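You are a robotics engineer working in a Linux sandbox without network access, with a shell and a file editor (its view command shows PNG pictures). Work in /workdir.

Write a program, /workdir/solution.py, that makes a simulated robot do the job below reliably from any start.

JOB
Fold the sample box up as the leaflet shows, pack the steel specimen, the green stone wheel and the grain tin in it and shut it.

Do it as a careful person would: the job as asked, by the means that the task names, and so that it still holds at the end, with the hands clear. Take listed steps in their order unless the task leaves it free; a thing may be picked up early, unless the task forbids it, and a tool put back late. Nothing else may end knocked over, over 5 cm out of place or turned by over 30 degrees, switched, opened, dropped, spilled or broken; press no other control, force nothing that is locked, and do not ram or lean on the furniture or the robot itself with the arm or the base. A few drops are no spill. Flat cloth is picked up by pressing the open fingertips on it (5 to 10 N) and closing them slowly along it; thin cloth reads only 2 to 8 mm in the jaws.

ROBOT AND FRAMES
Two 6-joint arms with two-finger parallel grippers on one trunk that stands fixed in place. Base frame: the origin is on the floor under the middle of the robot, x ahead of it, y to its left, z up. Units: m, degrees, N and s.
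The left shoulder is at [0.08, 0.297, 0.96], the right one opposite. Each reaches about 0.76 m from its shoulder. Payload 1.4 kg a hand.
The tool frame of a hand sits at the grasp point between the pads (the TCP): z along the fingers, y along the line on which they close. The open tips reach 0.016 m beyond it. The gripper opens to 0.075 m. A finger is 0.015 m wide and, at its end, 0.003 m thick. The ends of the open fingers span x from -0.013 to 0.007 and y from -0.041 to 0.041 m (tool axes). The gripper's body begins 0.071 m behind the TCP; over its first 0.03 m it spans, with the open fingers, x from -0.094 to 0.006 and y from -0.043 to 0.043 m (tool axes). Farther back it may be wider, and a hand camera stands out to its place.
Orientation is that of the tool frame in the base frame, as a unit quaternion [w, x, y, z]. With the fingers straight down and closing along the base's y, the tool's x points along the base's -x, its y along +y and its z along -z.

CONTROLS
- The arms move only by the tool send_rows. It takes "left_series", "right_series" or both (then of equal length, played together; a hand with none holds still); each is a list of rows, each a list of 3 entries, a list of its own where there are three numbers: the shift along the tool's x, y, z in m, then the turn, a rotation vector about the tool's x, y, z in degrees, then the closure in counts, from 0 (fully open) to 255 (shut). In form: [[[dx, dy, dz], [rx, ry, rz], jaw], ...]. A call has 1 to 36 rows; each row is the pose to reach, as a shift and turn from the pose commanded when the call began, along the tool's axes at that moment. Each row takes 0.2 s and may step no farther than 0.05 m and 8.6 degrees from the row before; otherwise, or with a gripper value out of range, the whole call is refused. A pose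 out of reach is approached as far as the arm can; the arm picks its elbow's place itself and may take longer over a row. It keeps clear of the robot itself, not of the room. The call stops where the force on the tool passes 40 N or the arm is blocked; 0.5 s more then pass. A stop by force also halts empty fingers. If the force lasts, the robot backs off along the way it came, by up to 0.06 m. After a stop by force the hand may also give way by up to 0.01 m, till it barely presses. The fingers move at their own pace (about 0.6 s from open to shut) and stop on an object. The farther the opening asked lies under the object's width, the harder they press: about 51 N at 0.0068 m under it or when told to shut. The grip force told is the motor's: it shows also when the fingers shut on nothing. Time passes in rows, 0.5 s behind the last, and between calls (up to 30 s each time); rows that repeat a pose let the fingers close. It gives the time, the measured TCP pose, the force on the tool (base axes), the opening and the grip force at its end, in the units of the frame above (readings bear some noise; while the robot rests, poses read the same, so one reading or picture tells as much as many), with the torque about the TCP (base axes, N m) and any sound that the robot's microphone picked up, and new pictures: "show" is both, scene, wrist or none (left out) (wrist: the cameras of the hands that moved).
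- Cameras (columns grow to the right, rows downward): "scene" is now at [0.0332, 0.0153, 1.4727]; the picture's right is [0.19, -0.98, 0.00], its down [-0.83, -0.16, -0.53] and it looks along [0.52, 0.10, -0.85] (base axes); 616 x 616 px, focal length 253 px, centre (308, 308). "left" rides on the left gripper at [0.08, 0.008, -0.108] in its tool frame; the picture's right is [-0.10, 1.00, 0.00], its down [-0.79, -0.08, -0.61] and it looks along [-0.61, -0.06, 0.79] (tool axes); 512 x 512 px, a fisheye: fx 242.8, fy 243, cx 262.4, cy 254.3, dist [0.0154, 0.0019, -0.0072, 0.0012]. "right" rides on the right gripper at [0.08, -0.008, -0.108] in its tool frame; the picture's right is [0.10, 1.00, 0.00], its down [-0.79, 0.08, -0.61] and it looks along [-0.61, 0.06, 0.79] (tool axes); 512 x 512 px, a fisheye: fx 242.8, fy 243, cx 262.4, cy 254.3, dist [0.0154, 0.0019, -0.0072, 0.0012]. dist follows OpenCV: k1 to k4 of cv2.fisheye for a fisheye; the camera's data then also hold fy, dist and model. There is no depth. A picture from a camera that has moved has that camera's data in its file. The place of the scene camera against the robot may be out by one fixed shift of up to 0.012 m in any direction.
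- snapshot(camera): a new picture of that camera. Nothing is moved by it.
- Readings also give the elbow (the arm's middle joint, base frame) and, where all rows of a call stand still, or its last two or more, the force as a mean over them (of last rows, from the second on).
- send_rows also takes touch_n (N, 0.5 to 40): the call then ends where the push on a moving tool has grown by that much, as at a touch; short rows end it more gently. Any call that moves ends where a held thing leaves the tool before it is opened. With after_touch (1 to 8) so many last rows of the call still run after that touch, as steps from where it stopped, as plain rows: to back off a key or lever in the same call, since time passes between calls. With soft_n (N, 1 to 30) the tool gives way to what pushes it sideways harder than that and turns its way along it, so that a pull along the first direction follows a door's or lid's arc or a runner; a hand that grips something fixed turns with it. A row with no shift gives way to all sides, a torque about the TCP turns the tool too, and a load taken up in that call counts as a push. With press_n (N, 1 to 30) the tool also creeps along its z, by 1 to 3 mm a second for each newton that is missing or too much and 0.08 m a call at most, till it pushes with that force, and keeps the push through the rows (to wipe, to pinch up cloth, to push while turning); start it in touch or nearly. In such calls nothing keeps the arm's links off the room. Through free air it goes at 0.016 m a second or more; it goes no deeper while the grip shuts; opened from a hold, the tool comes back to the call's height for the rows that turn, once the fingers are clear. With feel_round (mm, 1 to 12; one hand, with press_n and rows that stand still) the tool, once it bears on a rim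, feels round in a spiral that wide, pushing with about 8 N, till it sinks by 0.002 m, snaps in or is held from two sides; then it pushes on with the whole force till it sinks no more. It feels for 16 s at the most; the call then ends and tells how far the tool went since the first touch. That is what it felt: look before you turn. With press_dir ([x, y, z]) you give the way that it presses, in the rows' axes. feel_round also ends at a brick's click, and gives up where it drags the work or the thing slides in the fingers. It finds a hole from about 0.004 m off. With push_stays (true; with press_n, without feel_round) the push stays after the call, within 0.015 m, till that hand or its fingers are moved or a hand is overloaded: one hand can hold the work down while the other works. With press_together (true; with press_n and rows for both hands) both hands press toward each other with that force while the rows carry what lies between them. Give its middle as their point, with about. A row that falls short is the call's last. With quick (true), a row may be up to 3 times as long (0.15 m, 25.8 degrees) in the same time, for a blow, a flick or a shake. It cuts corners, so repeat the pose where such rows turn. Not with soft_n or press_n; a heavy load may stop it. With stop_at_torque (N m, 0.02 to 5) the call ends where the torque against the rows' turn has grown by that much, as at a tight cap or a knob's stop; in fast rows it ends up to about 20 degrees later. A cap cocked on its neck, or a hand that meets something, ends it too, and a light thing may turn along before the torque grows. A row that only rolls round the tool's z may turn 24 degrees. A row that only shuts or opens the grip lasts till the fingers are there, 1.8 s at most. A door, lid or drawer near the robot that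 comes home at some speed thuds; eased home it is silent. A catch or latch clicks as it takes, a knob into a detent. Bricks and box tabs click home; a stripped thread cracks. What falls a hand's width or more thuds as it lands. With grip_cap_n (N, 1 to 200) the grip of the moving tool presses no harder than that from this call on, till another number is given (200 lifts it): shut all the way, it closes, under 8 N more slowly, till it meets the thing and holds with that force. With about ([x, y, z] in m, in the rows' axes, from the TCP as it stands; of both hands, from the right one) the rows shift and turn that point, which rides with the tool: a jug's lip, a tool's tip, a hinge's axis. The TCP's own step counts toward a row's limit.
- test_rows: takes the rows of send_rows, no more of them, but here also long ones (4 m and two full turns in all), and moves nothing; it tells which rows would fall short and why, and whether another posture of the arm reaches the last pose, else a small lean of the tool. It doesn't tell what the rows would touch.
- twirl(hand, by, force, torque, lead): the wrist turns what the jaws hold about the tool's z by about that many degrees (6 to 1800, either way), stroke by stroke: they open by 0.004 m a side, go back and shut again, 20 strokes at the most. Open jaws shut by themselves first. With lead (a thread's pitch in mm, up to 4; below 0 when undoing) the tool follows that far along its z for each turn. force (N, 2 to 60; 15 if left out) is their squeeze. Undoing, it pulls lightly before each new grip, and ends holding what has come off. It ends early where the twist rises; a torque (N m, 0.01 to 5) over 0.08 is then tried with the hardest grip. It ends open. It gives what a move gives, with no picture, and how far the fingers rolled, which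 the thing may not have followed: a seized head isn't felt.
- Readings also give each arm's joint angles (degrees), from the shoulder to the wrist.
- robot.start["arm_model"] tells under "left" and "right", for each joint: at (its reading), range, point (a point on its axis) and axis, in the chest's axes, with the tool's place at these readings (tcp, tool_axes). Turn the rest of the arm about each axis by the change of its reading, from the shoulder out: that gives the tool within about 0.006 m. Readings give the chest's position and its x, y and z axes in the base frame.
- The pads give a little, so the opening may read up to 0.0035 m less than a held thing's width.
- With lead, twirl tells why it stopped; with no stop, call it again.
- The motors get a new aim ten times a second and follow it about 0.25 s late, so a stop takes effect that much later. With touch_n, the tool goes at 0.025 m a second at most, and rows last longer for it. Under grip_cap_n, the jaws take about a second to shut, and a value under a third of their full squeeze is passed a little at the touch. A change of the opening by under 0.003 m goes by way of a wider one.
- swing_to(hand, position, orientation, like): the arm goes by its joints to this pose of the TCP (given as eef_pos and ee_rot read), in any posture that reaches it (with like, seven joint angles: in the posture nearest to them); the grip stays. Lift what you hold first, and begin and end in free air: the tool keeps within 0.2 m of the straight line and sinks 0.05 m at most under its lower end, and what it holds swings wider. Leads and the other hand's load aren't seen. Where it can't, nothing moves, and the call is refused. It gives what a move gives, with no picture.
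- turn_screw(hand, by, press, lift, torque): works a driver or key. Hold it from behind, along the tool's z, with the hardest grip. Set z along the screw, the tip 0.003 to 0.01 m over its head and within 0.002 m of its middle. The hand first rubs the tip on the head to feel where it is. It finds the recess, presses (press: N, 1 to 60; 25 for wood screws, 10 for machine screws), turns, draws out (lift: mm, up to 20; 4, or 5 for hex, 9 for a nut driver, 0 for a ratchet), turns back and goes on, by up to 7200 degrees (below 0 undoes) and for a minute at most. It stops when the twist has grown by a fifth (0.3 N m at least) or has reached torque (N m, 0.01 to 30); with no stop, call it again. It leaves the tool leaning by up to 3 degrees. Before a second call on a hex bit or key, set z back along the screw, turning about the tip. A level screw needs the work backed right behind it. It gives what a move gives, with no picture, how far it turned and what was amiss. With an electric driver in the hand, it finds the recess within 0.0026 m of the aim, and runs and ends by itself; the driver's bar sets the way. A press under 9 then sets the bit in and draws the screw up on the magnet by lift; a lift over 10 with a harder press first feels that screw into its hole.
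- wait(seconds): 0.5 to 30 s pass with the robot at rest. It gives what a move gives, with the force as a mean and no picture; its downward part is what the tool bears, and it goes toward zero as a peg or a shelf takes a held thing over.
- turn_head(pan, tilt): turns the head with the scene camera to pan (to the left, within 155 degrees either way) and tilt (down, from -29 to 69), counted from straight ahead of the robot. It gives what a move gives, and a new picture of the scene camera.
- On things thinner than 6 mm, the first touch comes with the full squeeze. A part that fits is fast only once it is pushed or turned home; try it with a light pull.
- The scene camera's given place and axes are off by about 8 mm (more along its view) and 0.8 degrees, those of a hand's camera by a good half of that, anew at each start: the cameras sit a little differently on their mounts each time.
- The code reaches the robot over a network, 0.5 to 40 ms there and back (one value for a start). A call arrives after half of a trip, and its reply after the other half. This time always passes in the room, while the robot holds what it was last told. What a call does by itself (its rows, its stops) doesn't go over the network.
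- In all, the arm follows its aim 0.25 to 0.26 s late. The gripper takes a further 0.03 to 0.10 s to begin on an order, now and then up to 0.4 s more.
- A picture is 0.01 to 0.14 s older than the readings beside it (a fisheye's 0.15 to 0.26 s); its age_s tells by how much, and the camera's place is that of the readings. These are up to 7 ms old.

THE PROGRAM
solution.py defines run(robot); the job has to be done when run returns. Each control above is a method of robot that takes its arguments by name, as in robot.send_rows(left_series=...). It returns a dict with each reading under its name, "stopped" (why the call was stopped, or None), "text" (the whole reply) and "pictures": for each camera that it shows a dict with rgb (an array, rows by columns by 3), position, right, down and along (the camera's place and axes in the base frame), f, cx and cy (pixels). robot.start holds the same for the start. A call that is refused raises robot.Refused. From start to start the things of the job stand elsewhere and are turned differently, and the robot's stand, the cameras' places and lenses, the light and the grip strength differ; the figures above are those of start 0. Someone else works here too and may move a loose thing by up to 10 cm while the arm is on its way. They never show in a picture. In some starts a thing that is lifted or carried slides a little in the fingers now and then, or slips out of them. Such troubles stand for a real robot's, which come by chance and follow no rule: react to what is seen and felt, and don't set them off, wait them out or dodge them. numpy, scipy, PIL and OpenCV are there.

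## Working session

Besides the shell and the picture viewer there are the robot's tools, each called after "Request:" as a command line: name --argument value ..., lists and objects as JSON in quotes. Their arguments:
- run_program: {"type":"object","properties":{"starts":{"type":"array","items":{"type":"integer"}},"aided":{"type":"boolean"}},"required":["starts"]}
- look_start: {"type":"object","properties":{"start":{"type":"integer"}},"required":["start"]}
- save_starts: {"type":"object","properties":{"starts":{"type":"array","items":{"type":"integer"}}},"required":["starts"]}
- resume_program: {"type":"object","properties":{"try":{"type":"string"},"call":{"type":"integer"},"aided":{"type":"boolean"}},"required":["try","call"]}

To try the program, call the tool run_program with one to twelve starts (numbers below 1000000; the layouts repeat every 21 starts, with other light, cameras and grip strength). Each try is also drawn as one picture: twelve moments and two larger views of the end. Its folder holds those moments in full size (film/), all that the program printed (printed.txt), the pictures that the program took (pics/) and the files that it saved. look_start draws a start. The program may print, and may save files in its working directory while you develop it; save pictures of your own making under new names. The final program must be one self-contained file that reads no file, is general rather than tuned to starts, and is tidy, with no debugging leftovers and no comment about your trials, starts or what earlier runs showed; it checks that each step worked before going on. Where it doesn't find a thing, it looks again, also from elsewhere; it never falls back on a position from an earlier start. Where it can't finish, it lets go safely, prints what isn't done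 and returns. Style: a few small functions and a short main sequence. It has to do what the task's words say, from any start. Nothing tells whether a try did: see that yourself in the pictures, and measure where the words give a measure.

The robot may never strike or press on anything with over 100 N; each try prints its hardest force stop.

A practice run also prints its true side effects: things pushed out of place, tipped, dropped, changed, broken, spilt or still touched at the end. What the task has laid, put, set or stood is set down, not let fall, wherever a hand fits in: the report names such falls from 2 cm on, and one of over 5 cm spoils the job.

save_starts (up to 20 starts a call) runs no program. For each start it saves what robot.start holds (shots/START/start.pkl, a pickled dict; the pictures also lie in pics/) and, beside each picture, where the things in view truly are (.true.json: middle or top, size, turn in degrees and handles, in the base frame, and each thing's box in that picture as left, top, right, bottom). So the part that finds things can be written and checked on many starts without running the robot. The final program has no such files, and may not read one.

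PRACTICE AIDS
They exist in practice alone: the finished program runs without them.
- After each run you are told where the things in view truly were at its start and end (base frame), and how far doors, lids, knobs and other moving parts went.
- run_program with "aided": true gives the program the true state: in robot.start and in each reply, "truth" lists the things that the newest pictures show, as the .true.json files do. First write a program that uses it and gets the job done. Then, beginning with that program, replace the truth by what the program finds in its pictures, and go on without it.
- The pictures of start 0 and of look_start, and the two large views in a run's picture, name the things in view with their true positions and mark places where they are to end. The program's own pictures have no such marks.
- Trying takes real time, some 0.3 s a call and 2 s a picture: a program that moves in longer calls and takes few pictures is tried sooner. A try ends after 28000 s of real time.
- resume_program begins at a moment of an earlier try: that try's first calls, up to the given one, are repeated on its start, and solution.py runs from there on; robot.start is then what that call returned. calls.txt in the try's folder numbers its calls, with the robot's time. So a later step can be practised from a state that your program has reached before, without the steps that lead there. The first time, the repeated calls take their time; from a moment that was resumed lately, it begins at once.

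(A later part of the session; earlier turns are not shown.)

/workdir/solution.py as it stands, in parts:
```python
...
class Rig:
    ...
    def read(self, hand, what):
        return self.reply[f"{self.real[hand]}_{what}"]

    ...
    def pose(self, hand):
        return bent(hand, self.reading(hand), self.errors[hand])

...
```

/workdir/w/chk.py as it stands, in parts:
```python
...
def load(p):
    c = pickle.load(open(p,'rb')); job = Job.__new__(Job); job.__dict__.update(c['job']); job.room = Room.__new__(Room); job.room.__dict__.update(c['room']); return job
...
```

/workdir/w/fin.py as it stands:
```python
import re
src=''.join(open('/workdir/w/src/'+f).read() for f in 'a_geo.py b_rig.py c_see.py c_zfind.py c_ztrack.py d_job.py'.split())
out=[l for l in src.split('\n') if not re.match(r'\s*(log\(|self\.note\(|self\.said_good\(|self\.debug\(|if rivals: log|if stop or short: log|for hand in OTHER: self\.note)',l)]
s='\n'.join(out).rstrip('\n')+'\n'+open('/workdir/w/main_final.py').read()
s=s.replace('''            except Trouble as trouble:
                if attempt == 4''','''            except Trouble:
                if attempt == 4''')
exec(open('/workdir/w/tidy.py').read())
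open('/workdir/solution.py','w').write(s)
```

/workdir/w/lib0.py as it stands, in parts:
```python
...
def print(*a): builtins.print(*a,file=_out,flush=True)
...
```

View /tmp/m51.png

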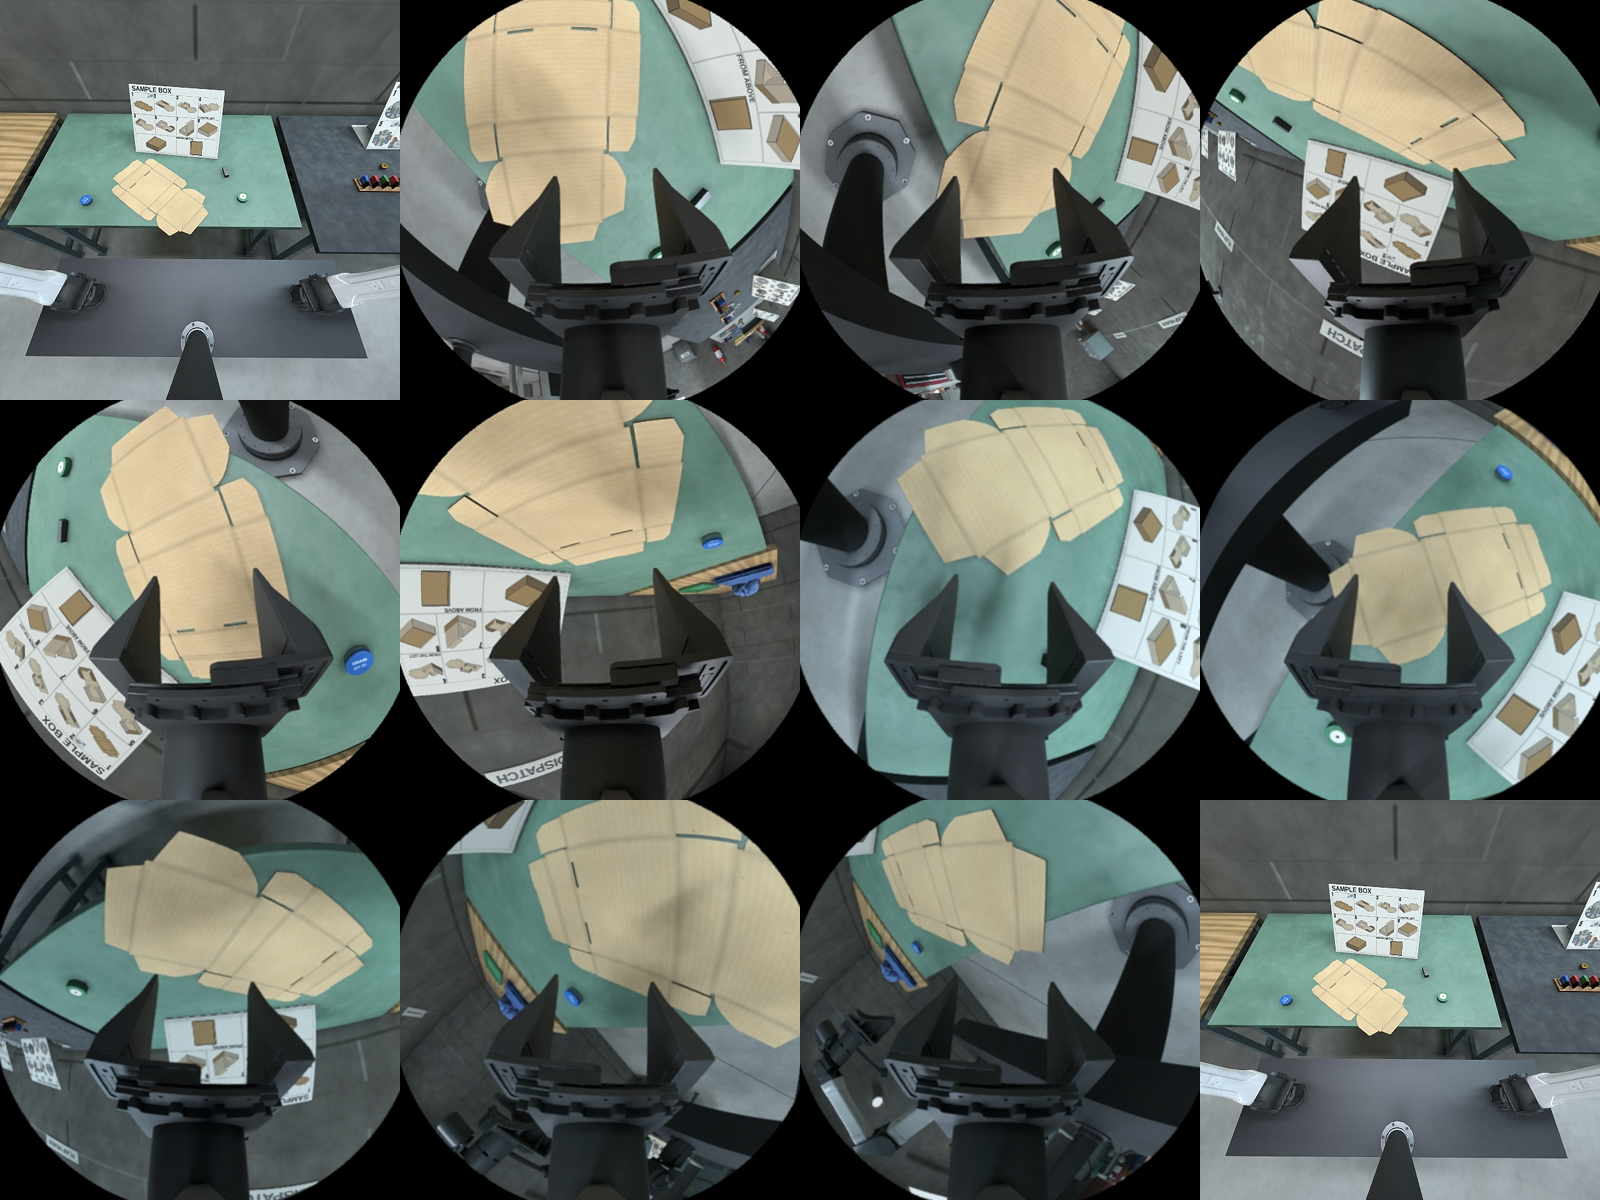

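```bash
cd /workdir; cat > /tmp/cm.py <<'E'
import runpy,json,sys,numpy as np,cv2
from PIL import Image
S=runpy.run_path(sys.argv[1])
fs=['008_left','013_left','022_right','024_right','027_right','030_right','032_right','059_right']
W=320
im=Image.new('RGB',(W*4,W*2))
for i,f in enumerate(fs):
    p='runs/082_start51/pics/'+f
    s=json.load(open(p+'.json')); s['rgb']=np.array(Image.open(p+'.png').convert('RGB'))
    v=S['View'](s)
    r,g,b=np.moveaxis(v.rgb,-1,0)+4
    mat=(g>1.1*r)&(g>60)
    card=(r>b*1.1)&(r>120)
    print(f,'mat',mat.mean().round(2),np.median(r[mat]/g[mat]).round(3),np.median(b[mat]/g[mat]).round(3),'card rgb',np.median(v.rgb[card],0).round(),'card val',np.median(v.card[card]).round(2),'clear',np.median(v.clear[card]).round(2))
    o=np.dstack([v.card,v.clear*0.6,mat*0.7])
    im.paste(Image.fromarray((o*255).astype(np.uint8)).resize((W,W)),((i%4)*W,(i//4)*W))
im.save('/tmp/c51.png')
E
python3 /tmp/cm.py solution.py; grep -n "mat\b" w/src/*.py w/tidy.py; ls -d runs/08[012]_* | wc -l; nproc
```

```text
008_left mat 0.18 0.786 0.938 card rgb [208. 189. 152.] card val 1.0 clear 0.0
013_left mat 0.2 0.766 0.917 card rgb [213. 193. 156.] card val 1.0 clear 0.0
022_right mat 0.46 0.784 0.992 card rgb [200. 194. 162.] card val 0.97 clear 0.03
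024_right mat 0.42 0.88 1.036 card rgb [181. 173. 145.] card val 0.0 clear 1.0
027_right mat 0.4 0.871 1.0 card rgb [175. 169. 141.] card val 0.0 clear 1.0
030_right mat 0.21 0.869 0.99 card rgb [176. 169. 141.] card val 0.0 clear 1.0
032_right mat 0.32 0.873 1.02 card rgb [180. 173. 145.] card val 0.0 clear 1.0
059_right mat 0.41 0.879 1.007 card rgb [175. 168. 140.] card val 0.0 clear 1.0
w/src/c_see.py:13:        mat = (g > 1.1 * r) & (g > 60)
w/src/c_see.py:14:        if mat.mean() > 0.02:       # the green table top gives the white balance
w/src/c_see.py:15:            r, b = r * float(0.78 / np.median(r[mat] / g[mat])), b * float(0.87 / np.median(b[mat] / g[mat]))
24
2
```

View /tmp/c51.png

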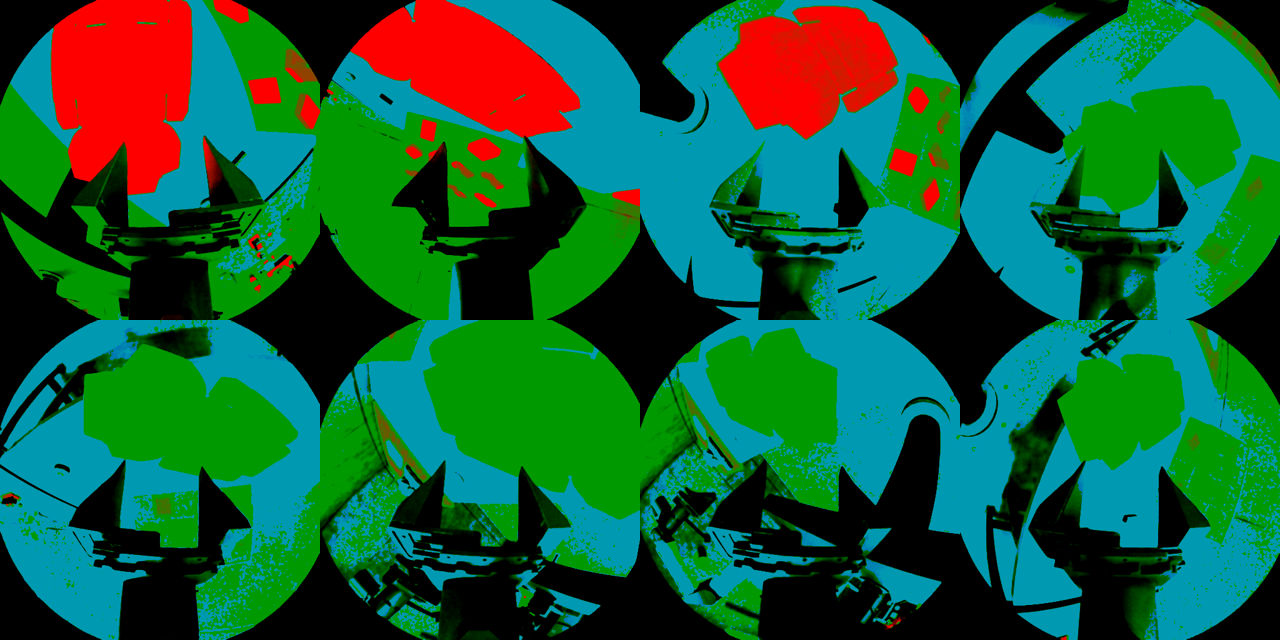

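```bash
cd /workdir; cat > /tmp/wb.py <<'E'
import glob,sys,numpy as np,cv2
def new(rgb,q,k):
    r,g,b=np.moveaxis(rgb,-1,0)
    m=(g>1.1*r)&(g>60)&(b<1.2*g)
    if not m.any(): return m
    return m&(r<k*np.percentile((r/g)[m],q)*g)
for d in sorted(glob.glob('runs/08[012]_*')):
    for cam in ('left','right'):
        fs=sorted(glob.glob(d+'/pics/*_'+cam+'.png'))
        fs=fs[::max(1,len(fs)//28)][:36]
        O=[];N=[];F=[]
        for f in fs:
            rgb=cv2.GaussianBlur(cv2.imread(f)[...,::-1].astype(np.float32),(0,0),0.7)[::2,::2]+4
            r,g,b=np.moveaxis(rgb,-1,0)
            m=(g>1.1*r)&(g>60); n=new(rgb,10,1.12)
            if m.mean()>0.02 and n.mean()>0.02:
                O.append((np.median((r/g)[m]),np.median((b/g)[m]))); N.append((np.median((r/g)[n]),np.median((b/g)[n])))
            F.append((m.mean()>0.02)!=(n.mean()>0.02))
        if not O: continue
        O,N=np.array(O),np.array(N)
        print(d[5:],cam,len(fs),'old r %.2f %.2f %.2f'%(O[:,0].min(),np.median(O[:,0]),O[:,0].max()),'new r %.2f %.2f %.2f'%(N[:,0].min(),np.median(N[:,0]),N[:,0].max()),'new b %.2f %.2f %.2f'%(N[:,1].min(),np.median(N[:,1]),N[:,1].max()),'maxdiff',abs(O-N).max(0).round(3),'flip',sum(F),flush=True)
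E
timeout 120 python3 /tmp/wb.py; sed -n 1,20p w/src/c_see.py; grep -n "green = \|green, 0" w/src/*.py w/tidy.py
```

```text
080_start15 left 30 old r 0.76 0.77 0.81 new r 0.76 0.77 0.80 new b 0.85 0.86 0.87 maxdiff [0.004 0.002] flip 0
080_start15 right 24 old r 0.72 0.74 0.75 new r 0.72 0.73 0.74 new b 0.87 0.88 0.89 maxdiff [0.023 0.021] flip 0
080_start16 left 21 old r 0.71 0.72 0.86 new r 0.68 0.69 0.70 new b 0.96 0.97 0.97 maxdiff [0.182 0.064] flip 0
080_start16 right 1 old r 0.79 0.79 0.79 new r 0.78 0.78 0.78 new b 0.93 0.93 0.93 maxdiff [0.002 0.002] flip 0
080_start17 left 12 old r 0.74 0.76 0.77 new r 0.74 0.75 0.76 new b 0.90 0.91 0.92 maxdiff [0.023 0.023] flip 0
080_start17 right 28 old r 0.78 0.80 0.82 new r 0.78 0.79 0.81 new b 0.87 0.89 0.91 maxdiff [0.009 0.002] flip 0
080_start18 left 28 old r 0.79 0.80 0.82 new r 0.79 0.80 0.82 new b 0.87 0.88 0.89 maxdiff [0.007 0.001] flip 0
080_start18 right 18 old r 0.78 0.79 0.80 new r 0.78 0.79 0.80 new b 0.87 0.89 0.90 maxdiff [0.002 0.001] flip 0
080_start19 left 17 old r 0.79 0.80 0.82 new r 0.79 0.80 0.82 new b 0.90 0.91 0.92 maxdiff [0.001 0.002] flip 0
080_start19 right 32 old r 0.78 0.79 0.81 new r 0.78 0.78 0.81 new b 0.87 0.89 0.91 maxdiff [0.007 0.002] flip 0
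080_start25 left 30 old r 0.81 0.82 0.85 new r 0.81 0.82 0.85 new b 0.88 0.89 0.90 maxdiff [0.001 0.001] flip 0
080_start25 right 25 old r 0.76 0.78 0.80 new r 0.75 0.78 0.79 new b 0.92 0.94 0.95 maxdiff [0.005 0.004] flip 0
080_start32 left 32 old r 0.74 0.76 0.78 new r 0.74 0.76 0.77 new b 0.86 0.87 0.88 maxdiff [0.012 0.005] flip 0
080_start32 right 27 old r 0.73 0.75 0.76 new r 0.73 0.74 0.75 new b 0.88 0.90 0.91 maxdiff [0.017 0.006] flip 0
080_start35 left 27 old r 0.74 0.76 0.80 new r 0.74 0.76 0.78 new b 0.87 0.89 0.90 maxdiff [0.016 0.006] flip 0
080_start35 right 11 old r 0.74 0.75 0.77 new r 0.74 0.75 0.76 new b 0.89 0.90 0.91 maxdiff [0.006 0.004] flip 0
081_start16 left 19 old r 0.70 0.72 0.86 new r 0.67 0.69 0.70 new b 0.96 0.97 0.98 maxdiff [0.184 0.064] flip 0
081_start16 right 31 old r 0.76 0.77 0.79 new r 0.76 0.77 0.79 new b 0.90 0.91 0.93 maxdiff [0.009 0.005] flip 0
081_start20 left 30 old r 0.81 0.82 0.84 new r 0.81 0.82 0.84 new b 0.80 0.81 0.83 maxdiff [0.002 0.004] flip 0
081_start20 right 23 old r 0.79 0.80 0.81 new r 0.78 0.80 0.81 new b 0.83 0.84 0.86 maxdiff [0.003 0.002] flip 0
081_start38 left 17 old r 0.77 0.78 0.79 new r 0.77 0.78 0.79 new b 0.87 0.88 0.90 maxdiff [0.003 0.003] flip 0
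081_start38 right 30 old r 0.76 0.77 0.80 new r 0.76 0.77 0.79 new b 0.85 0.86 0.89 maxdiff [0.016 0.008] flip 0
081_start42 left 19 old r 0.80 0.81 0.83 new r 0.80 0.81 0.83 new b 0.84 0.85 0.87 maxdiff [0.001 0.001] flip 0
081_start42 right 32 old r 0.78 0.79 0.82 new r 0.78 0.79 0.81 new b 0.85 0.86 0.88 maxdiff [0.002 0.002] flip 0
081_start43 left 21 old r 0.81 0.82 0.83 new r 0.80 0.82 0.83 new b 0.84 0.84 0.87 maxdiff [0.001 0.002] flip 0
081_start43 right 33 old r 0.76 0.77 0.79 new r 0.75 0.77 0.79 new b 0.84 0.85 0.86 maxdiff [0.007 0.004] flip 0
081_start44 left 28 old r 0.75 0.77 0.80 new r 0.75 0.76 0.78 new b 0.88 0.89 0.90 maxdiff [0.032 0.014] flip 0
081_start44 right 20 old r 0.74 0.77 0.78 new r 0.74 0.76 0.77 new b 0.90 0.92 0.93 maxdiff [0.015 0.012] flip 0
081_start45 left 18 old r 0.76 0.76 0.78 new r 0.75 0.76 0.78 new b 0.84 0.85 0.86 maxdiff [0.007 0.007] flip 0
081_start45 right 33 old r 0.76 0.77 0.79 new r 0.75 0.77 0.79 new b 0.85 0.87 0.89 maxdiff [0.012 0.006] flip 0
081_start56 left 29 old r 0.72 0.75 0.79 new r 0.72 0.74 0.75 new b 0.90 0.91 0.92 maxdiff [0.05 0.02] flip 0
081_start56 right 18 old r 0.77 0.78 0.80 new r 0.77 0.78 0.79 new b 0.85 0.86 0.87 maxdiff [0.001 0.001] flip 0
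082_start46 left 32 old r 0.79 0.80 0.83 new r 0.79 0.80 0.83 new b 0.86 0.87 0.88 maxdiff [0.002 0.001] flip 0
082_start46 right 31 old r 0.78 0.79 0.80 new r 0.78 0.79 0.80 new b 0.87 0.89 0.90 maxdiff [0.001 0.001] flip 0
082_start47 left 30 old r 0.74 0.75 0.76 new r 0.74 0.75 0.76 new b 0.88 0.89 0.90 maxdiff [0.011 0.005] flip 0
082_start47 right 25 old r 0.73 0.74 0.76 new r 0.72 0.73 0.74 new b 0.91 0.92 0.93 maxdiff [0.017 0.012] flip 0
082_start48 left 32 old r 0.75 0.77 0.79 new r 0.75 0.77 0.79 new b 0.83 0.85 0.86 maxdiff [0.007 0.003] flip 0
082_start48 right 23 old r 0.77 0.78 0.79 new r 0.77 0.78 0.79 new b 0.85 0.86 0.87 maxdiff [0.003 0.002] flip 0
082_start49 left 22 old r 0.76 0.77 0.79 new r 0.76 0.77 0.79 new b 0.89 0.91 0.92 maxdiff [0.001 0.002] flip 0
082_start49 right 34 old r 0.77 0.78 0.81 new r 0.77 0.78 0.81 new b 0.86 0.88 0.90 maxdiff [0.005 0.002] flip 0
082_start50 left 27 old r 0.81 0.83 0.86 new r 0.81 0.83 0.86 new b 0.83 0.84 0.84 maxdiff [0.002 0.001] flip 0
082_start50 right 20 old r 0.85 0.86 0.87 new r 0.85 0.86 0.87 new b 0.81 0.83 0.84 maxdiff [0. 0.] flip 0
082_start51 left 26 old r 0.75 0.77 0.79 new r 0.75 0.77 0.79 new b 0.91 0.93 0.94 maxdiff [0.006 0.002] flip 0
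082_start51 right 26 old r 0.79 0.87 0.88 new r 0.70 0.71 0.74 new b 0.94 0.95 0.97 maxdiff [0.17  0.084] flip 0
082_start52 left 30 old r 0.77 0.79 0.80 new r 0.77 0.78 0.80 new b 0.84 0.86 0.86 maxdiff [0.005 0.004] flip 0
082_start52 right 20 old r 0.79 0.81 0.82 new r 0.79 0.81 0.82 new b 0.81 0.82 0.84 maxdiff [0.001 0.001] flip 0
082_start53 left 32 old r 0.78 0.80 0.82 new r 0.78 0.80 0.82 new b 0.83 0.84 0.86 maxdiff [0.005 0.001] flip 0
082_start53 right 27 old r 0.76 0.78 0.79 new r 0.76 0.77 0.79 new b 0.85 0.87 0.89 maxdiff [0.004 0.002] flip 0


# ---------------------------------------------------------------- pictures

class View:
    """A picture, with the pose of its camera (x right, y down, z along the view)."""

    def __init__(self, shot):
        self.shot, self.pose = shot, np.eye(4)
        self.pose[:3] = np.c_[shot["right"], shot["down"], shot["along"], shot["position"]]
        self.rgb = cv2.GaussianBlur(shot["rgb"].astype(np.float32), (0, 0), 0.7)
        r, g, b = np.moveaxis(self.rgb, -1, 0) + 4
        mat = (g > 1.1 * r) & (g > 60)
        if mat.mean() > 0.02:       # the green table top gives the white balance
            r, b = r * float(0.78 / np.median(r[mat] / g[mat])), b * float(0.87 / np.median(b[mat] / g[mat]))
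        self.card = np.clip(np.minimum(((r - b) / (r + b) - 0.06) / 0.08, (r / g - 0.95) / 0.08), 0, 1)
        self.card *= np.clip((r - 40) / 20, 0, 1)
        self.clear = (1 - self.card) * np.clip((g - 45) / 20, 0, 1)
        self.shade = np.log(r)

w/src/c_zfind.py:24:    green = samples[(samples[:, 1] > samples[:, 0] + 0.08) & (samples[:, 1] > 3.9)]
w/src/c_zfind.py:25:    red, light, blue = np.moveaxis(image - (np.median(green, 0) if len(green) else 0), -1, 0)
```

```bash
cd /workdir/w; python3 - <<'E'
p='src/c_see.py'; s=open(p).read()
s=s.replace('''class View:
''','''def table_coloured(r, g, b):
    """Which colours are the table top's: the least red of the greenish ones, as a cast may tint grey things."""
    greenish = (g > 1.1 * r) & (g > 60) & (b < 1.2 * g)
    return greenish & (r < 1.12 * g * np.percentile((r / g)[greenish], 10)) if greenish.any() else greenish


class View:
''',1)
s=s.replace("mat = (g > 1.1 * r) & (g > 60)\n        if mat","mat = table_coloured(r, g, b)\n        if mat",1)
open(p,'w').write(s)
p='src/c_zfind.py'; s=open(p).read()
s=s.replace("green = samples[(samples[:, 1] > samples[:, 0] + 0.08) & (samples[:, 1] > 3.9)]","green = samples[table_coloured(*np.exp(samples).T)]",1)
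open(p,'w').write(s)
E
python3 fin.py; cd ..; diff /tmp/final_v1.py solution.py; python3 /tmp/cm.py solution.py
cat > /tmp/cmp.py <<'E'
import runpy,json,glob,numpy as np
from PIL import Image
A=runpy.run_path('/tmp/final_v1.py');B=runpy.run_path('/workdir/solution.py')
for d in sorted(glob.glob('runs/08[12]_*')):
    out=[]
    fs=sorted(glob.glob(d+'/pics/*_scene.png'))[2:3]
    for cam in ('left','right'):
        w=sorted(glob.glob(d+'/pics/*_'+cam+'.png')); fs+=w[2::max(1,len(w)//4)][:4]
    for f in fs:
        s=json.load(open(f[:-4]+'.json')); s['rgb']=np.array(Image.open(f).convert('RGB'))
        a,b=A['View'](s),B['View'](s)
        at=A['MIDDLE'] if 'scene' in f else a.pose[:2,3]
        ma,mb=A['colours'](a,at),B['colours'](b,at)
        out.append('%.3f'%max(abs(ma[k]-mb[k]).mean() for k in ma))
    print(d[5:],*out,flush=True)
E
timeout 90 python3 /tmp/cmp.py
```

```text
388a389,394
> def table_coloured(r, g, b):
>     """Which colours are the table top's: the least red of the greenish ones, as a cast may tint grey things."""
>     greenish = (g > 1.1 * r) & (g > 60) & (b < 1.2 * g)
>     return greenish & (r < 1.12 * g * np.percentile((r / g)[greenish], 10)) if greenish.any() else greenish
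> 
> 
397c403
<         mat = (g > 1.1 * r) & (g > 60)
---
>         mat = table_coloured(r, g, b)
566c572
<     green = samples[(samples[:, 1] > samples[:, 0] + 0.08) & (samples[:, 1] > 3.9)]
---
>     green = samples[table_coloured(*np.exp(samples).T)]
008_left mat 0.18 0.786 0.938 card rgb [208. 189. 152.] card val 1.0 clear 0.0
013_left mat 0.2 0.766 0.917 card rgb [213. 193. 156.] card val 1.0 clear 0.0
022_right mat 0.46 0.784 0.992 card rgb [200. 194. 162.] card val 1.0 clear 0.0
024_right mat 0.42 0.88 1.036 card rgb [181. 173. 145.] card val 1.0 clear 0.0
027_right mat 0.4 0.871 1.0 card rgb [175. 169. 141.] card val 1.0 clear 0.0
030_right mat 0.21 0.869 0.99 card rgb [176. 169. 141.] card val 1.0 clear 0.0
032_right mat 0.32 0.873 1.02 card rgb [180. 173. 145.] card val 1.0 clear 0.0
059_right mat 0.41 0.879 1.007 card rgb [175. 168. 140.] card val 1.0 clear 0.0
081_start16 0.001 0.002 0.008 0.015 0.026 0.001 0.002 0.018 0.014
081_start20 0.001 0.003 0.001 0.003 0.001 0.009 0.001 0.001 0.002
081_start38 0.000 0.005 0.001 0.003 0.002 0.003 0.004 0.008 0.001
081_start42 0.001 0.009 0.005 0.000 0.001 0.020 0.001 0.173 0.037
081_start43 0.000 0.000 0.003 0.002 0.003 0.012 0.002 0.003 0.002
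081_start44 0.002 0.017 0.012 0.045 0.019 0.012 0.002 0.001 0.004
081_start45 0.001 0.002 0.002 0.001 0.003 0.005 0.003 0.105 0.002
081_start56 0.000 0.012 0.001 0.035 0.007 0.000 0.026 0.000 0.001
082_start46 0.001 0.001 0.001 0.000 0.035 0.001 0.015 0.000 0.000
082_start47 0.003 0.003 0.003 0.001 0.001 0.004 0.002 0.017 0.001
082_start48 0.001 0.016 0.004 0.001 0.001 0.001 0.000 0.005 0.002
082_start49 0.000 0.004 0.004 0.004 0.002 0.005 0.010 0.001 0.026
082_start50 0.000 0.008 0.001 0.002 0.002 0.002 0.001 0.001 0.002
082_start51 0.006 0.016 0.006 0.009 0.005 0.609 0.048 0.110 0.367
082_start52 0.001 0.004 0.006 0.011 0.001 0.002 0.001 0.000 0.002
082_start53 0.000 0.002 0.001 0.016 0.012 0.002 0.001 0.001 0.001
```

```bash
cd /workdir; cat > /tmp/cmp2.py <<'E'
import runpy,json,glob,numpy as np
from PIL import Image
A=runpy.run_path('/tmp/final_v1.py');B=runpy.run_path('/workdir/solution.py')
W=300; im=Image.new('RGB',(3*W,2*W))
for i,d in enumerate(('runs/081_start42','runs/081_start45')):
    w=sorted(glob.glob(d+'/pics/*_right.png')); f=w[2::max(1,len(w)//4)][2]
    s=json.load(open(f[:-4]+'.json')); s['rgb']=np.array(Image.open(f).convert('RGB'))
    a,b=A['View'](s),B['View'](s); at=a.pose[:2,3]; print(f,at)
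    im.paste(Image.fromarray(s['rgb']).resize((W,W)),(0,i*W))
    for j,m in enumerate((A['colours'](a,at),B['colours'](b,at))):
        im.paste(Image.fromarray((np.dstack([m['card'],m['table'],m['grey']])*255).astype(np.uint8)).resize((W,W)),((j+1)*W,i*W))
im.save('/tmp/c2.png')
E
python3 /tmp/cmp2.py
```

```text
runs/081_start42/pics/160_right.png [ 0.2298 -0.0056]
runs/081_start45/pics/181_right.png [0.2605 0.0211]
```

View /tmp/c2.png

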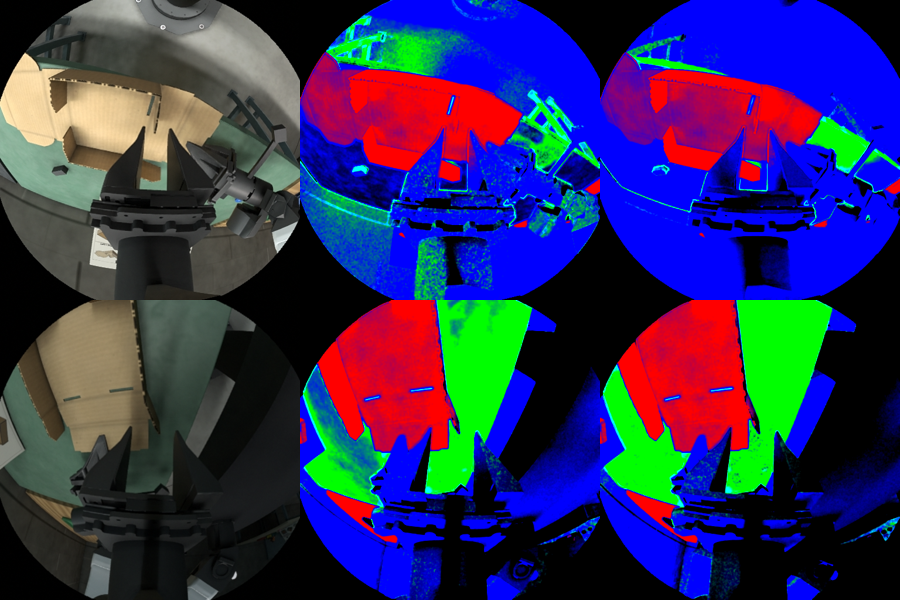

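```bash
cd /workdir; cp solution.py /tmp/final_v2.py; python3 -m py_compile solution.py && awk 'length>120' solution.py | wc -l
```

```text
0
```

Request:
run_program --starts '[51,54,55,57,58,59,60,61,63,69,72]' --aided false

```text
start 51: the program ran to its end; ended at 380 s after 210 calls; force stops 0; side effects: none; picture: runs/083_start51/film.png
truly, at the start (base frame, m): sample box middle [0.512, 0.226, 0.741], turned 142.0 degrees; steel specimen middle [0.598, -0.127, 0.75], turned 11.0 degrees; sample box inside top [0.511, 0.225, 0.743], turned 142.0 degrees; green stone wheel middle [0.457, -0.194, 0.749], turned 179.0 degrees; grain tin middle [0.432, 0.492, 0.749], turned 151.0 degrees; sample box right back ear middle [0.37, 0.216, 0.741], turned to 0.0 degrees (shut 90.0, open 0.0); sample box right lid wing middle [0.321, 0.135, 0.741], turned to 0.0 degrees (shut 90.0, open 0.0); sample box right side middle [0.429, 0.291, 0.741], turned to 0.0 degrees (shut 90.0, open 0.0); sample box lid flap middle [0.345, 0.011, 0.741], turned to 0.0 degrees (shut 90.0, open 0.0); sample box back wall middle [0.453, 0.151, 0.741], turned to -0.0 degrees (shut 90.0, open 0.0); sample box lid middle [0.397, 0.079, 0.741], turned to 0.0 degrees (shut 90.0, open 0.0); sample box right front ear middle [0.489, 0.368, 0.741], turned to -0.0 degrees (shut 90.0, open 0.0); sample box left lid wing middle [0.471, 0.018, 0.741], turned to 0.0 degrees (shut 90.0, open 0.0); sample box front wall middle [0.571, 0.302, 0.741], turned to -0.0 degrees (shut 90.0, open 0.0); sample box left back ear middle [0.537, 0.086, 0.741], turned to 0.0 degrees (shut 90.0, open 0.0); sample box wall top middle [0.588, 0.323, 0.741], turned to -0.0 degrees (shut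 90.0, open 0.0)
truly, at the end (base frame, m): sample box middle [0.362, -0.114, 0.741], turned 179.0 degrees; steel specimen middle [0.618, -0.276, 0.75], turned -1.0 degrees; sample box inside top [0.362, -0.115, 0.743], turned 179.0 degrees; green stone wheel middle [0.559, -0.363, 0.749], turned 165.0 degrees; grain tin middle [0.432, 0.492, 0.749], turned 151.0 degrees; sample box lid flap middle [0.356, -0.386, 0.742], turned to 0.7 degrees (shut 90.0, open 0.0); sample box right lid wing middle [0.263, -0.301, 0.742], turned to 0.3 degrees (shut 90.0, open 0.0); sample box lid middle [0.358, -0.3, 0.742], turned to -0.0 degrees (shut 90.0, open 0.0); sample box left lid wing middle [0.453, -0.305, 0.742], turned to 0.5 degrees (shut 90.0, open 0.0); sample box right back ear middle [0.305, -0.182, 0.767], turned to 86.7 degrees (shut 90.0, open 0.0); sample box back wall middle [0.36, -0.209, 0.742], turned to 0.0 degrees (shut 90.0, open 0.0); sample box left back ear middle [0.416, -0.185, 0.766], turned to 86.1 degrees (shut 90.0, open 0.0); sample box right side middle [0.279, -0.112, 0.766], turned to 86.8 degrees (shut 90.0, open 0.0); sample box left side middle [0.445, -0.116, 0.766], turned to 87.8 degrees (shut 90.0, open 0.0); sample box right front ear middle [0.31, -0.042, 0.767], turned to 84.9 degrees (shut 90.0, open 0.0); sample box inner wall middle [0.364, -0.024, 0.808], turned to 13.4 degrees (shut 90.0, open 0.0)
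truly, parts that move: sample box right back ear turns from 90 (shut) to 0 (open) degrees: 0 at the start, -32 to 151.1 on the way, 86.7 at the end; sample box right lid wing turns from 90 (shut) to 0 (open) degrees: 0 at the start, 0 to 0.4 on the way, 0.3 at the end; sample box right side turns from 90 (shut) to 0 (open) degrees: 0 at the start, 0 to 149.5 on the way, 86.8 at the end; sample box lid flap turns from 90 (shut) to 0 (open) degrees: 0 at the start, 0 to 0.7 on the way, 0.7 at the end; sample box back wall turns from 90 (shut) to 0 (open) degrees: -0 at the start, -0.8 to 4.2 on the way, 0 at the end; sample box lid turns from 90 (shut) to 0 (open) degrees: 0 at the start, -0.1 to 4.3 on the way, -0 at the end; sample box right front ear turns from 90 (shut) to 0 (open) degrees: -0 at the start, -31.4 to 142.3 on the way, 84.9 at the end; sample box left lid wing turns from 90 (shut) to 0 (open) degrees: 0 at the start, 0 to 0.6 on the way, 0.5 at the end
Stopped: the top of the front wall does not fold. Not done: roll the inner wall over; seat its tabs; fold the far wing; fold the near wing; fold the flap; raise the back wall; pack the steel specimen; pack the green stone wheel; pack the grain tin; shut the lid

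start 54: the program ran to its end; ended at 538 s after 284 calls; force stops 0; side effects: none; picture: runs/083_start54/film.png
truly, at the start (base frame, m): sample box middle [0.43, 0.06, 0.741], turned -4.0 degrees; steel specimen middle [0.324, -0.35, 0.75], turned -97.0 degrees; sample box inside top [0.43, 0.062, 0.743], turned -4.0 degrees; green stone wheel middle [0.525, -0.265, 0.749], turned 171.0 degrees; grain tin middle [0.439, 0.486, 0.749], turned 126.0 degrees; sample box left back ear middle [0.331, 0.163, 0.741], turned to 0.0 degrees (shut 90.0, open 0.0); sample box left front ear middle [0.317, -0.029, 0.741], turned to -0.0 degrees (shut 90.0, open 0.0); sample box back wall middle [0.437, 0.156, 0.741], turned to -0.0 degrees (shut 90.0, open 0.0); sample box left lid wing middle [0.349, 0.256, 0.741], turned to 0.0 degrees (shut 90.0, open 0.0); sample box inner wall middle [0.419, -0.089, 0.741], turned to 0.0 degrees (shut 90.0, open 0.0); sample box left side middle [0.324, 0.068, 0.741], turned to -0.0 degrees (shut 90.0, open 0.0); sample box wall top middle [0.42, -0.062, 0.741], turned to -0.0 degrees (shut 90.0, open 0.0); sample box lid middle [0.443, 0.246, 0.741], turned to 0.0 degrees (shut 90.0, open 0.0); sample box front wall middle [0.423, -0.035, 0.741], turned to -0.0 degrees (shut 90.0, open 0.0); sample box right back ear middle [0.542, 0.148, 0.741], turned to 0.0 degrees (shut 90.0, open 0.0); sample box lid flap middle [0.449, 0.332, 0.741], turned to 0.0 degrees (shut 90.0, open 0.0)
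truly, at the end (base frame, m): sample box middle [0.389, -0.051, 0.741], turned -1.0 degrees; steel specimen middle [0.382, -0.016, 0.753], turned 5.0 degrees; sample box inside top [0.389, -0.049, 0.743], turned -1.0 degrees; green stone wheel middle [0.354, -0.062, 0.752], turned -62.0 degrees; grain tin middle [0.415, -0.058, 0.752], turned 96.0 degrees; sample box wall top middle [0.388, -0.12, 0.79], turned to 85.4 degrees (shut 90.0, open 0.0); sample box left front ear middle [0.336, -0.119, 0.766], turned to 89.6 degrees (shut 90.0, open 0.0); sample box front wall middle [0.388, -0.123, 0.766], turned to 89.4 degrees (shut 90.0, open 0.0); sample box inner wall middle [0.388, -0.116, 0.766], turned to 93.7 degrees (shut 90.0, open 0.0); sample box lid flap middle [0.388, -0.111, 0.767], turned to 85.7 degrees (shut 90.0, open 0.0); sample box left side middle [0.307, -0.05, 0.766], turned to 89.6 degrees (shut 90.0, open 0.0); sample box left lid wing middle [0.311, -0.046, 0.77], turned to 87.8 degrees (shut 90.0, open 0.0); sample box lid middle [0.389, -0.044, 0.788], turned to 93.9 degrees (shut 90.0, open 0.0); sample box left back ear middle [0.335, 0.018, 0.766], turned to 89.4 degrees (shut 90.0, open 0.0); sample box back wall middle [0.39, 0.022, 0.766], turned to 87.4 degrees (shut 90.0, open 0.0); sample box right lid wing middle [0.466, -0.047, 0.77], turned to 90.4 degrees (shut 90.0, open 0.0)
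truly, parts that move: sample box left back ear turns from 90 (shut) to 0 (open) degrees: 0 at the start, -41.5 to 151.3 on the way, 89.4 at the end; sample box left front ear turns from 90 (shut) to 0 (open) degrees: -0 at the start, -41 to 141.5 on the way, 89.6 at the end; sample box back wall turns from 90 (shut) to 0 (open) degrees: -0 at the start, -6.1 to 90.5 on the way, 87.4 at the end; sample box left lid wing turns from 90 (shut) to 0 (open) degrees: 0 at the start, 0 to 153.1 on the way, 87.8 at the end; sample box inner wall turns from 90 (shut) to 0 (open) degrees: 0 at the start, 0 to 108.2 on the way, 93.7 at the end; sample box left side turns from 90 (shut) to 0 (open) degrees: -0 at the start, -0 to 151.6 on the way, 89.6 at the end; sample box wall top turns from 90 (shut) to 0 (open) degrees: -0 at the start, -0 to 97.6 on the way, 85.4 at the end; sample box lid turns from 90 (shut) to 0 (open) degrees: 0 at the start, -5.5 to 93.9 on the way, 93.9 at the end

start 55: the program ran to its end; ended at 561 s after 305 calls; force stops 0; side effects: none; picture: runs/083_start55/film.png
truly, at the start (base frame, m): sample box middle [0.41, -0.101, 0.741], turned 22.0 degrees; steel specimen middle [0.412, -0.404, 0.75], turned -140.0 degrees; sample box inside top [0.41, -0.099, 0.743], turned 22.0 degrees; green stone wheel middle [0.518, -0.356, 0.749], turned 3.0 degrees; grain tin middle [0.527, 0.344, 0.749], turned 48.0 degrees; sample box left lid wing middle [0.252, 0.039, 0.741], turned to 0.0 degrees (shut 90.0, open 0.0); sample box lid middle [0.341, 0.072, 0.741], turned to -0.0 degrees (shut 90.0, open 0.0); sample box lid flap middle [0.309, 0.152, 0.741], turned to 0.0 degrees (shut 90.0, open 0.0); sample box left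 back ear middle [0.277, -0.052, 0.741], turned to 0.0 degrees (shut 90.0, open 0.0); sample box back wall middle [0.375, -0.012, 0.741], turned to -0.0 degrees (shut 90.0, open 0.0); sample box right lid wing middle [0.428, 0.11, 0.741], turned to 0.0 degrees (shut 90.0, open 0.0); sample box left side middle [0.312, -0.14, 0.741], turned to 0.0 degrees (shut 90.0, open 0.0); sample box right back ear middle [0.473, 0.027, 0.741], turned to 0.0 degrees (shut 90.0, open 0.0); sample box right side middle [0.508, -0.062, 0.741], turned to -0.0 degrees (shut 90.0, open 0.0); sample box left front ear middle [0.348, -0.231, 0.741], turned to -0.0 degrees (shut 90.0, open 0.0); sample box front wall middle [0.446, -0.19, 0.741], turned to -0.0 degrees (shut 90.0, open 0.0)
truly, at the end (base frame, m): sample box middle [0.402, -0.047, 0.741], turned 0.0 degrees; steel specimen middle [0.4, -0.009, 0.753], turned -173.0 degrees; sample box inside top [0.402, -0.045, 0.743], turned 0.0 degrees; green stone wheel middle [0.369, -0.06, 0.752], turned 20.0 degrees; grain tin middle [0.422, -0.052, 0.752], turned -47.0 degrees; sample box wall top middle [0.401, -0.116, 0.79], turned to 82.2 degrees (shut 90.0, open 0.0); sample box left front ear middle [0.349, -0.115, 0.766], turned to 89.6 degrees (shut 90.0, open 0.0); sample box front wall middle [0.401, -0.119, 0.766], turned to 89.5 degrees (shut 90.0, open 0.0); sample box inner wall middle [0.401, -0.112, 0.767], turned to 96.8 degrees (shut 90.0, open 0.0); sample box left side middle [0.32, -0.047, 0.766], turned to 89.7 degrees (shut 90.0, open 0.0); sample box left lid wing middle [0.324, -0.042, 0.77], turned to 88.3 degrees (shut 90.0, open 0.0); sample box lid middle [0.402, -0.04, 0.788], turned to 94.1 degrees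 (shut 90.0, open 0.0); sample box left back ear middle [0.347, 0.022, 0.766], turned to 89.4 degrees (shut 90.0, open 0.0); sample box right side middle [0.483, -0.047, 0.766], turned to 89.7 degrees (shut 90.0, open 0.0); sample box back wall middle [0.402, 0.026, 0.766], turned to 87.4 degrees (shut 90.0, open 0.0); sample box right lid wing middle [0.479, -0.043, 0.77], turned to 89.6 degrees (shut 90.0, open 0.0)
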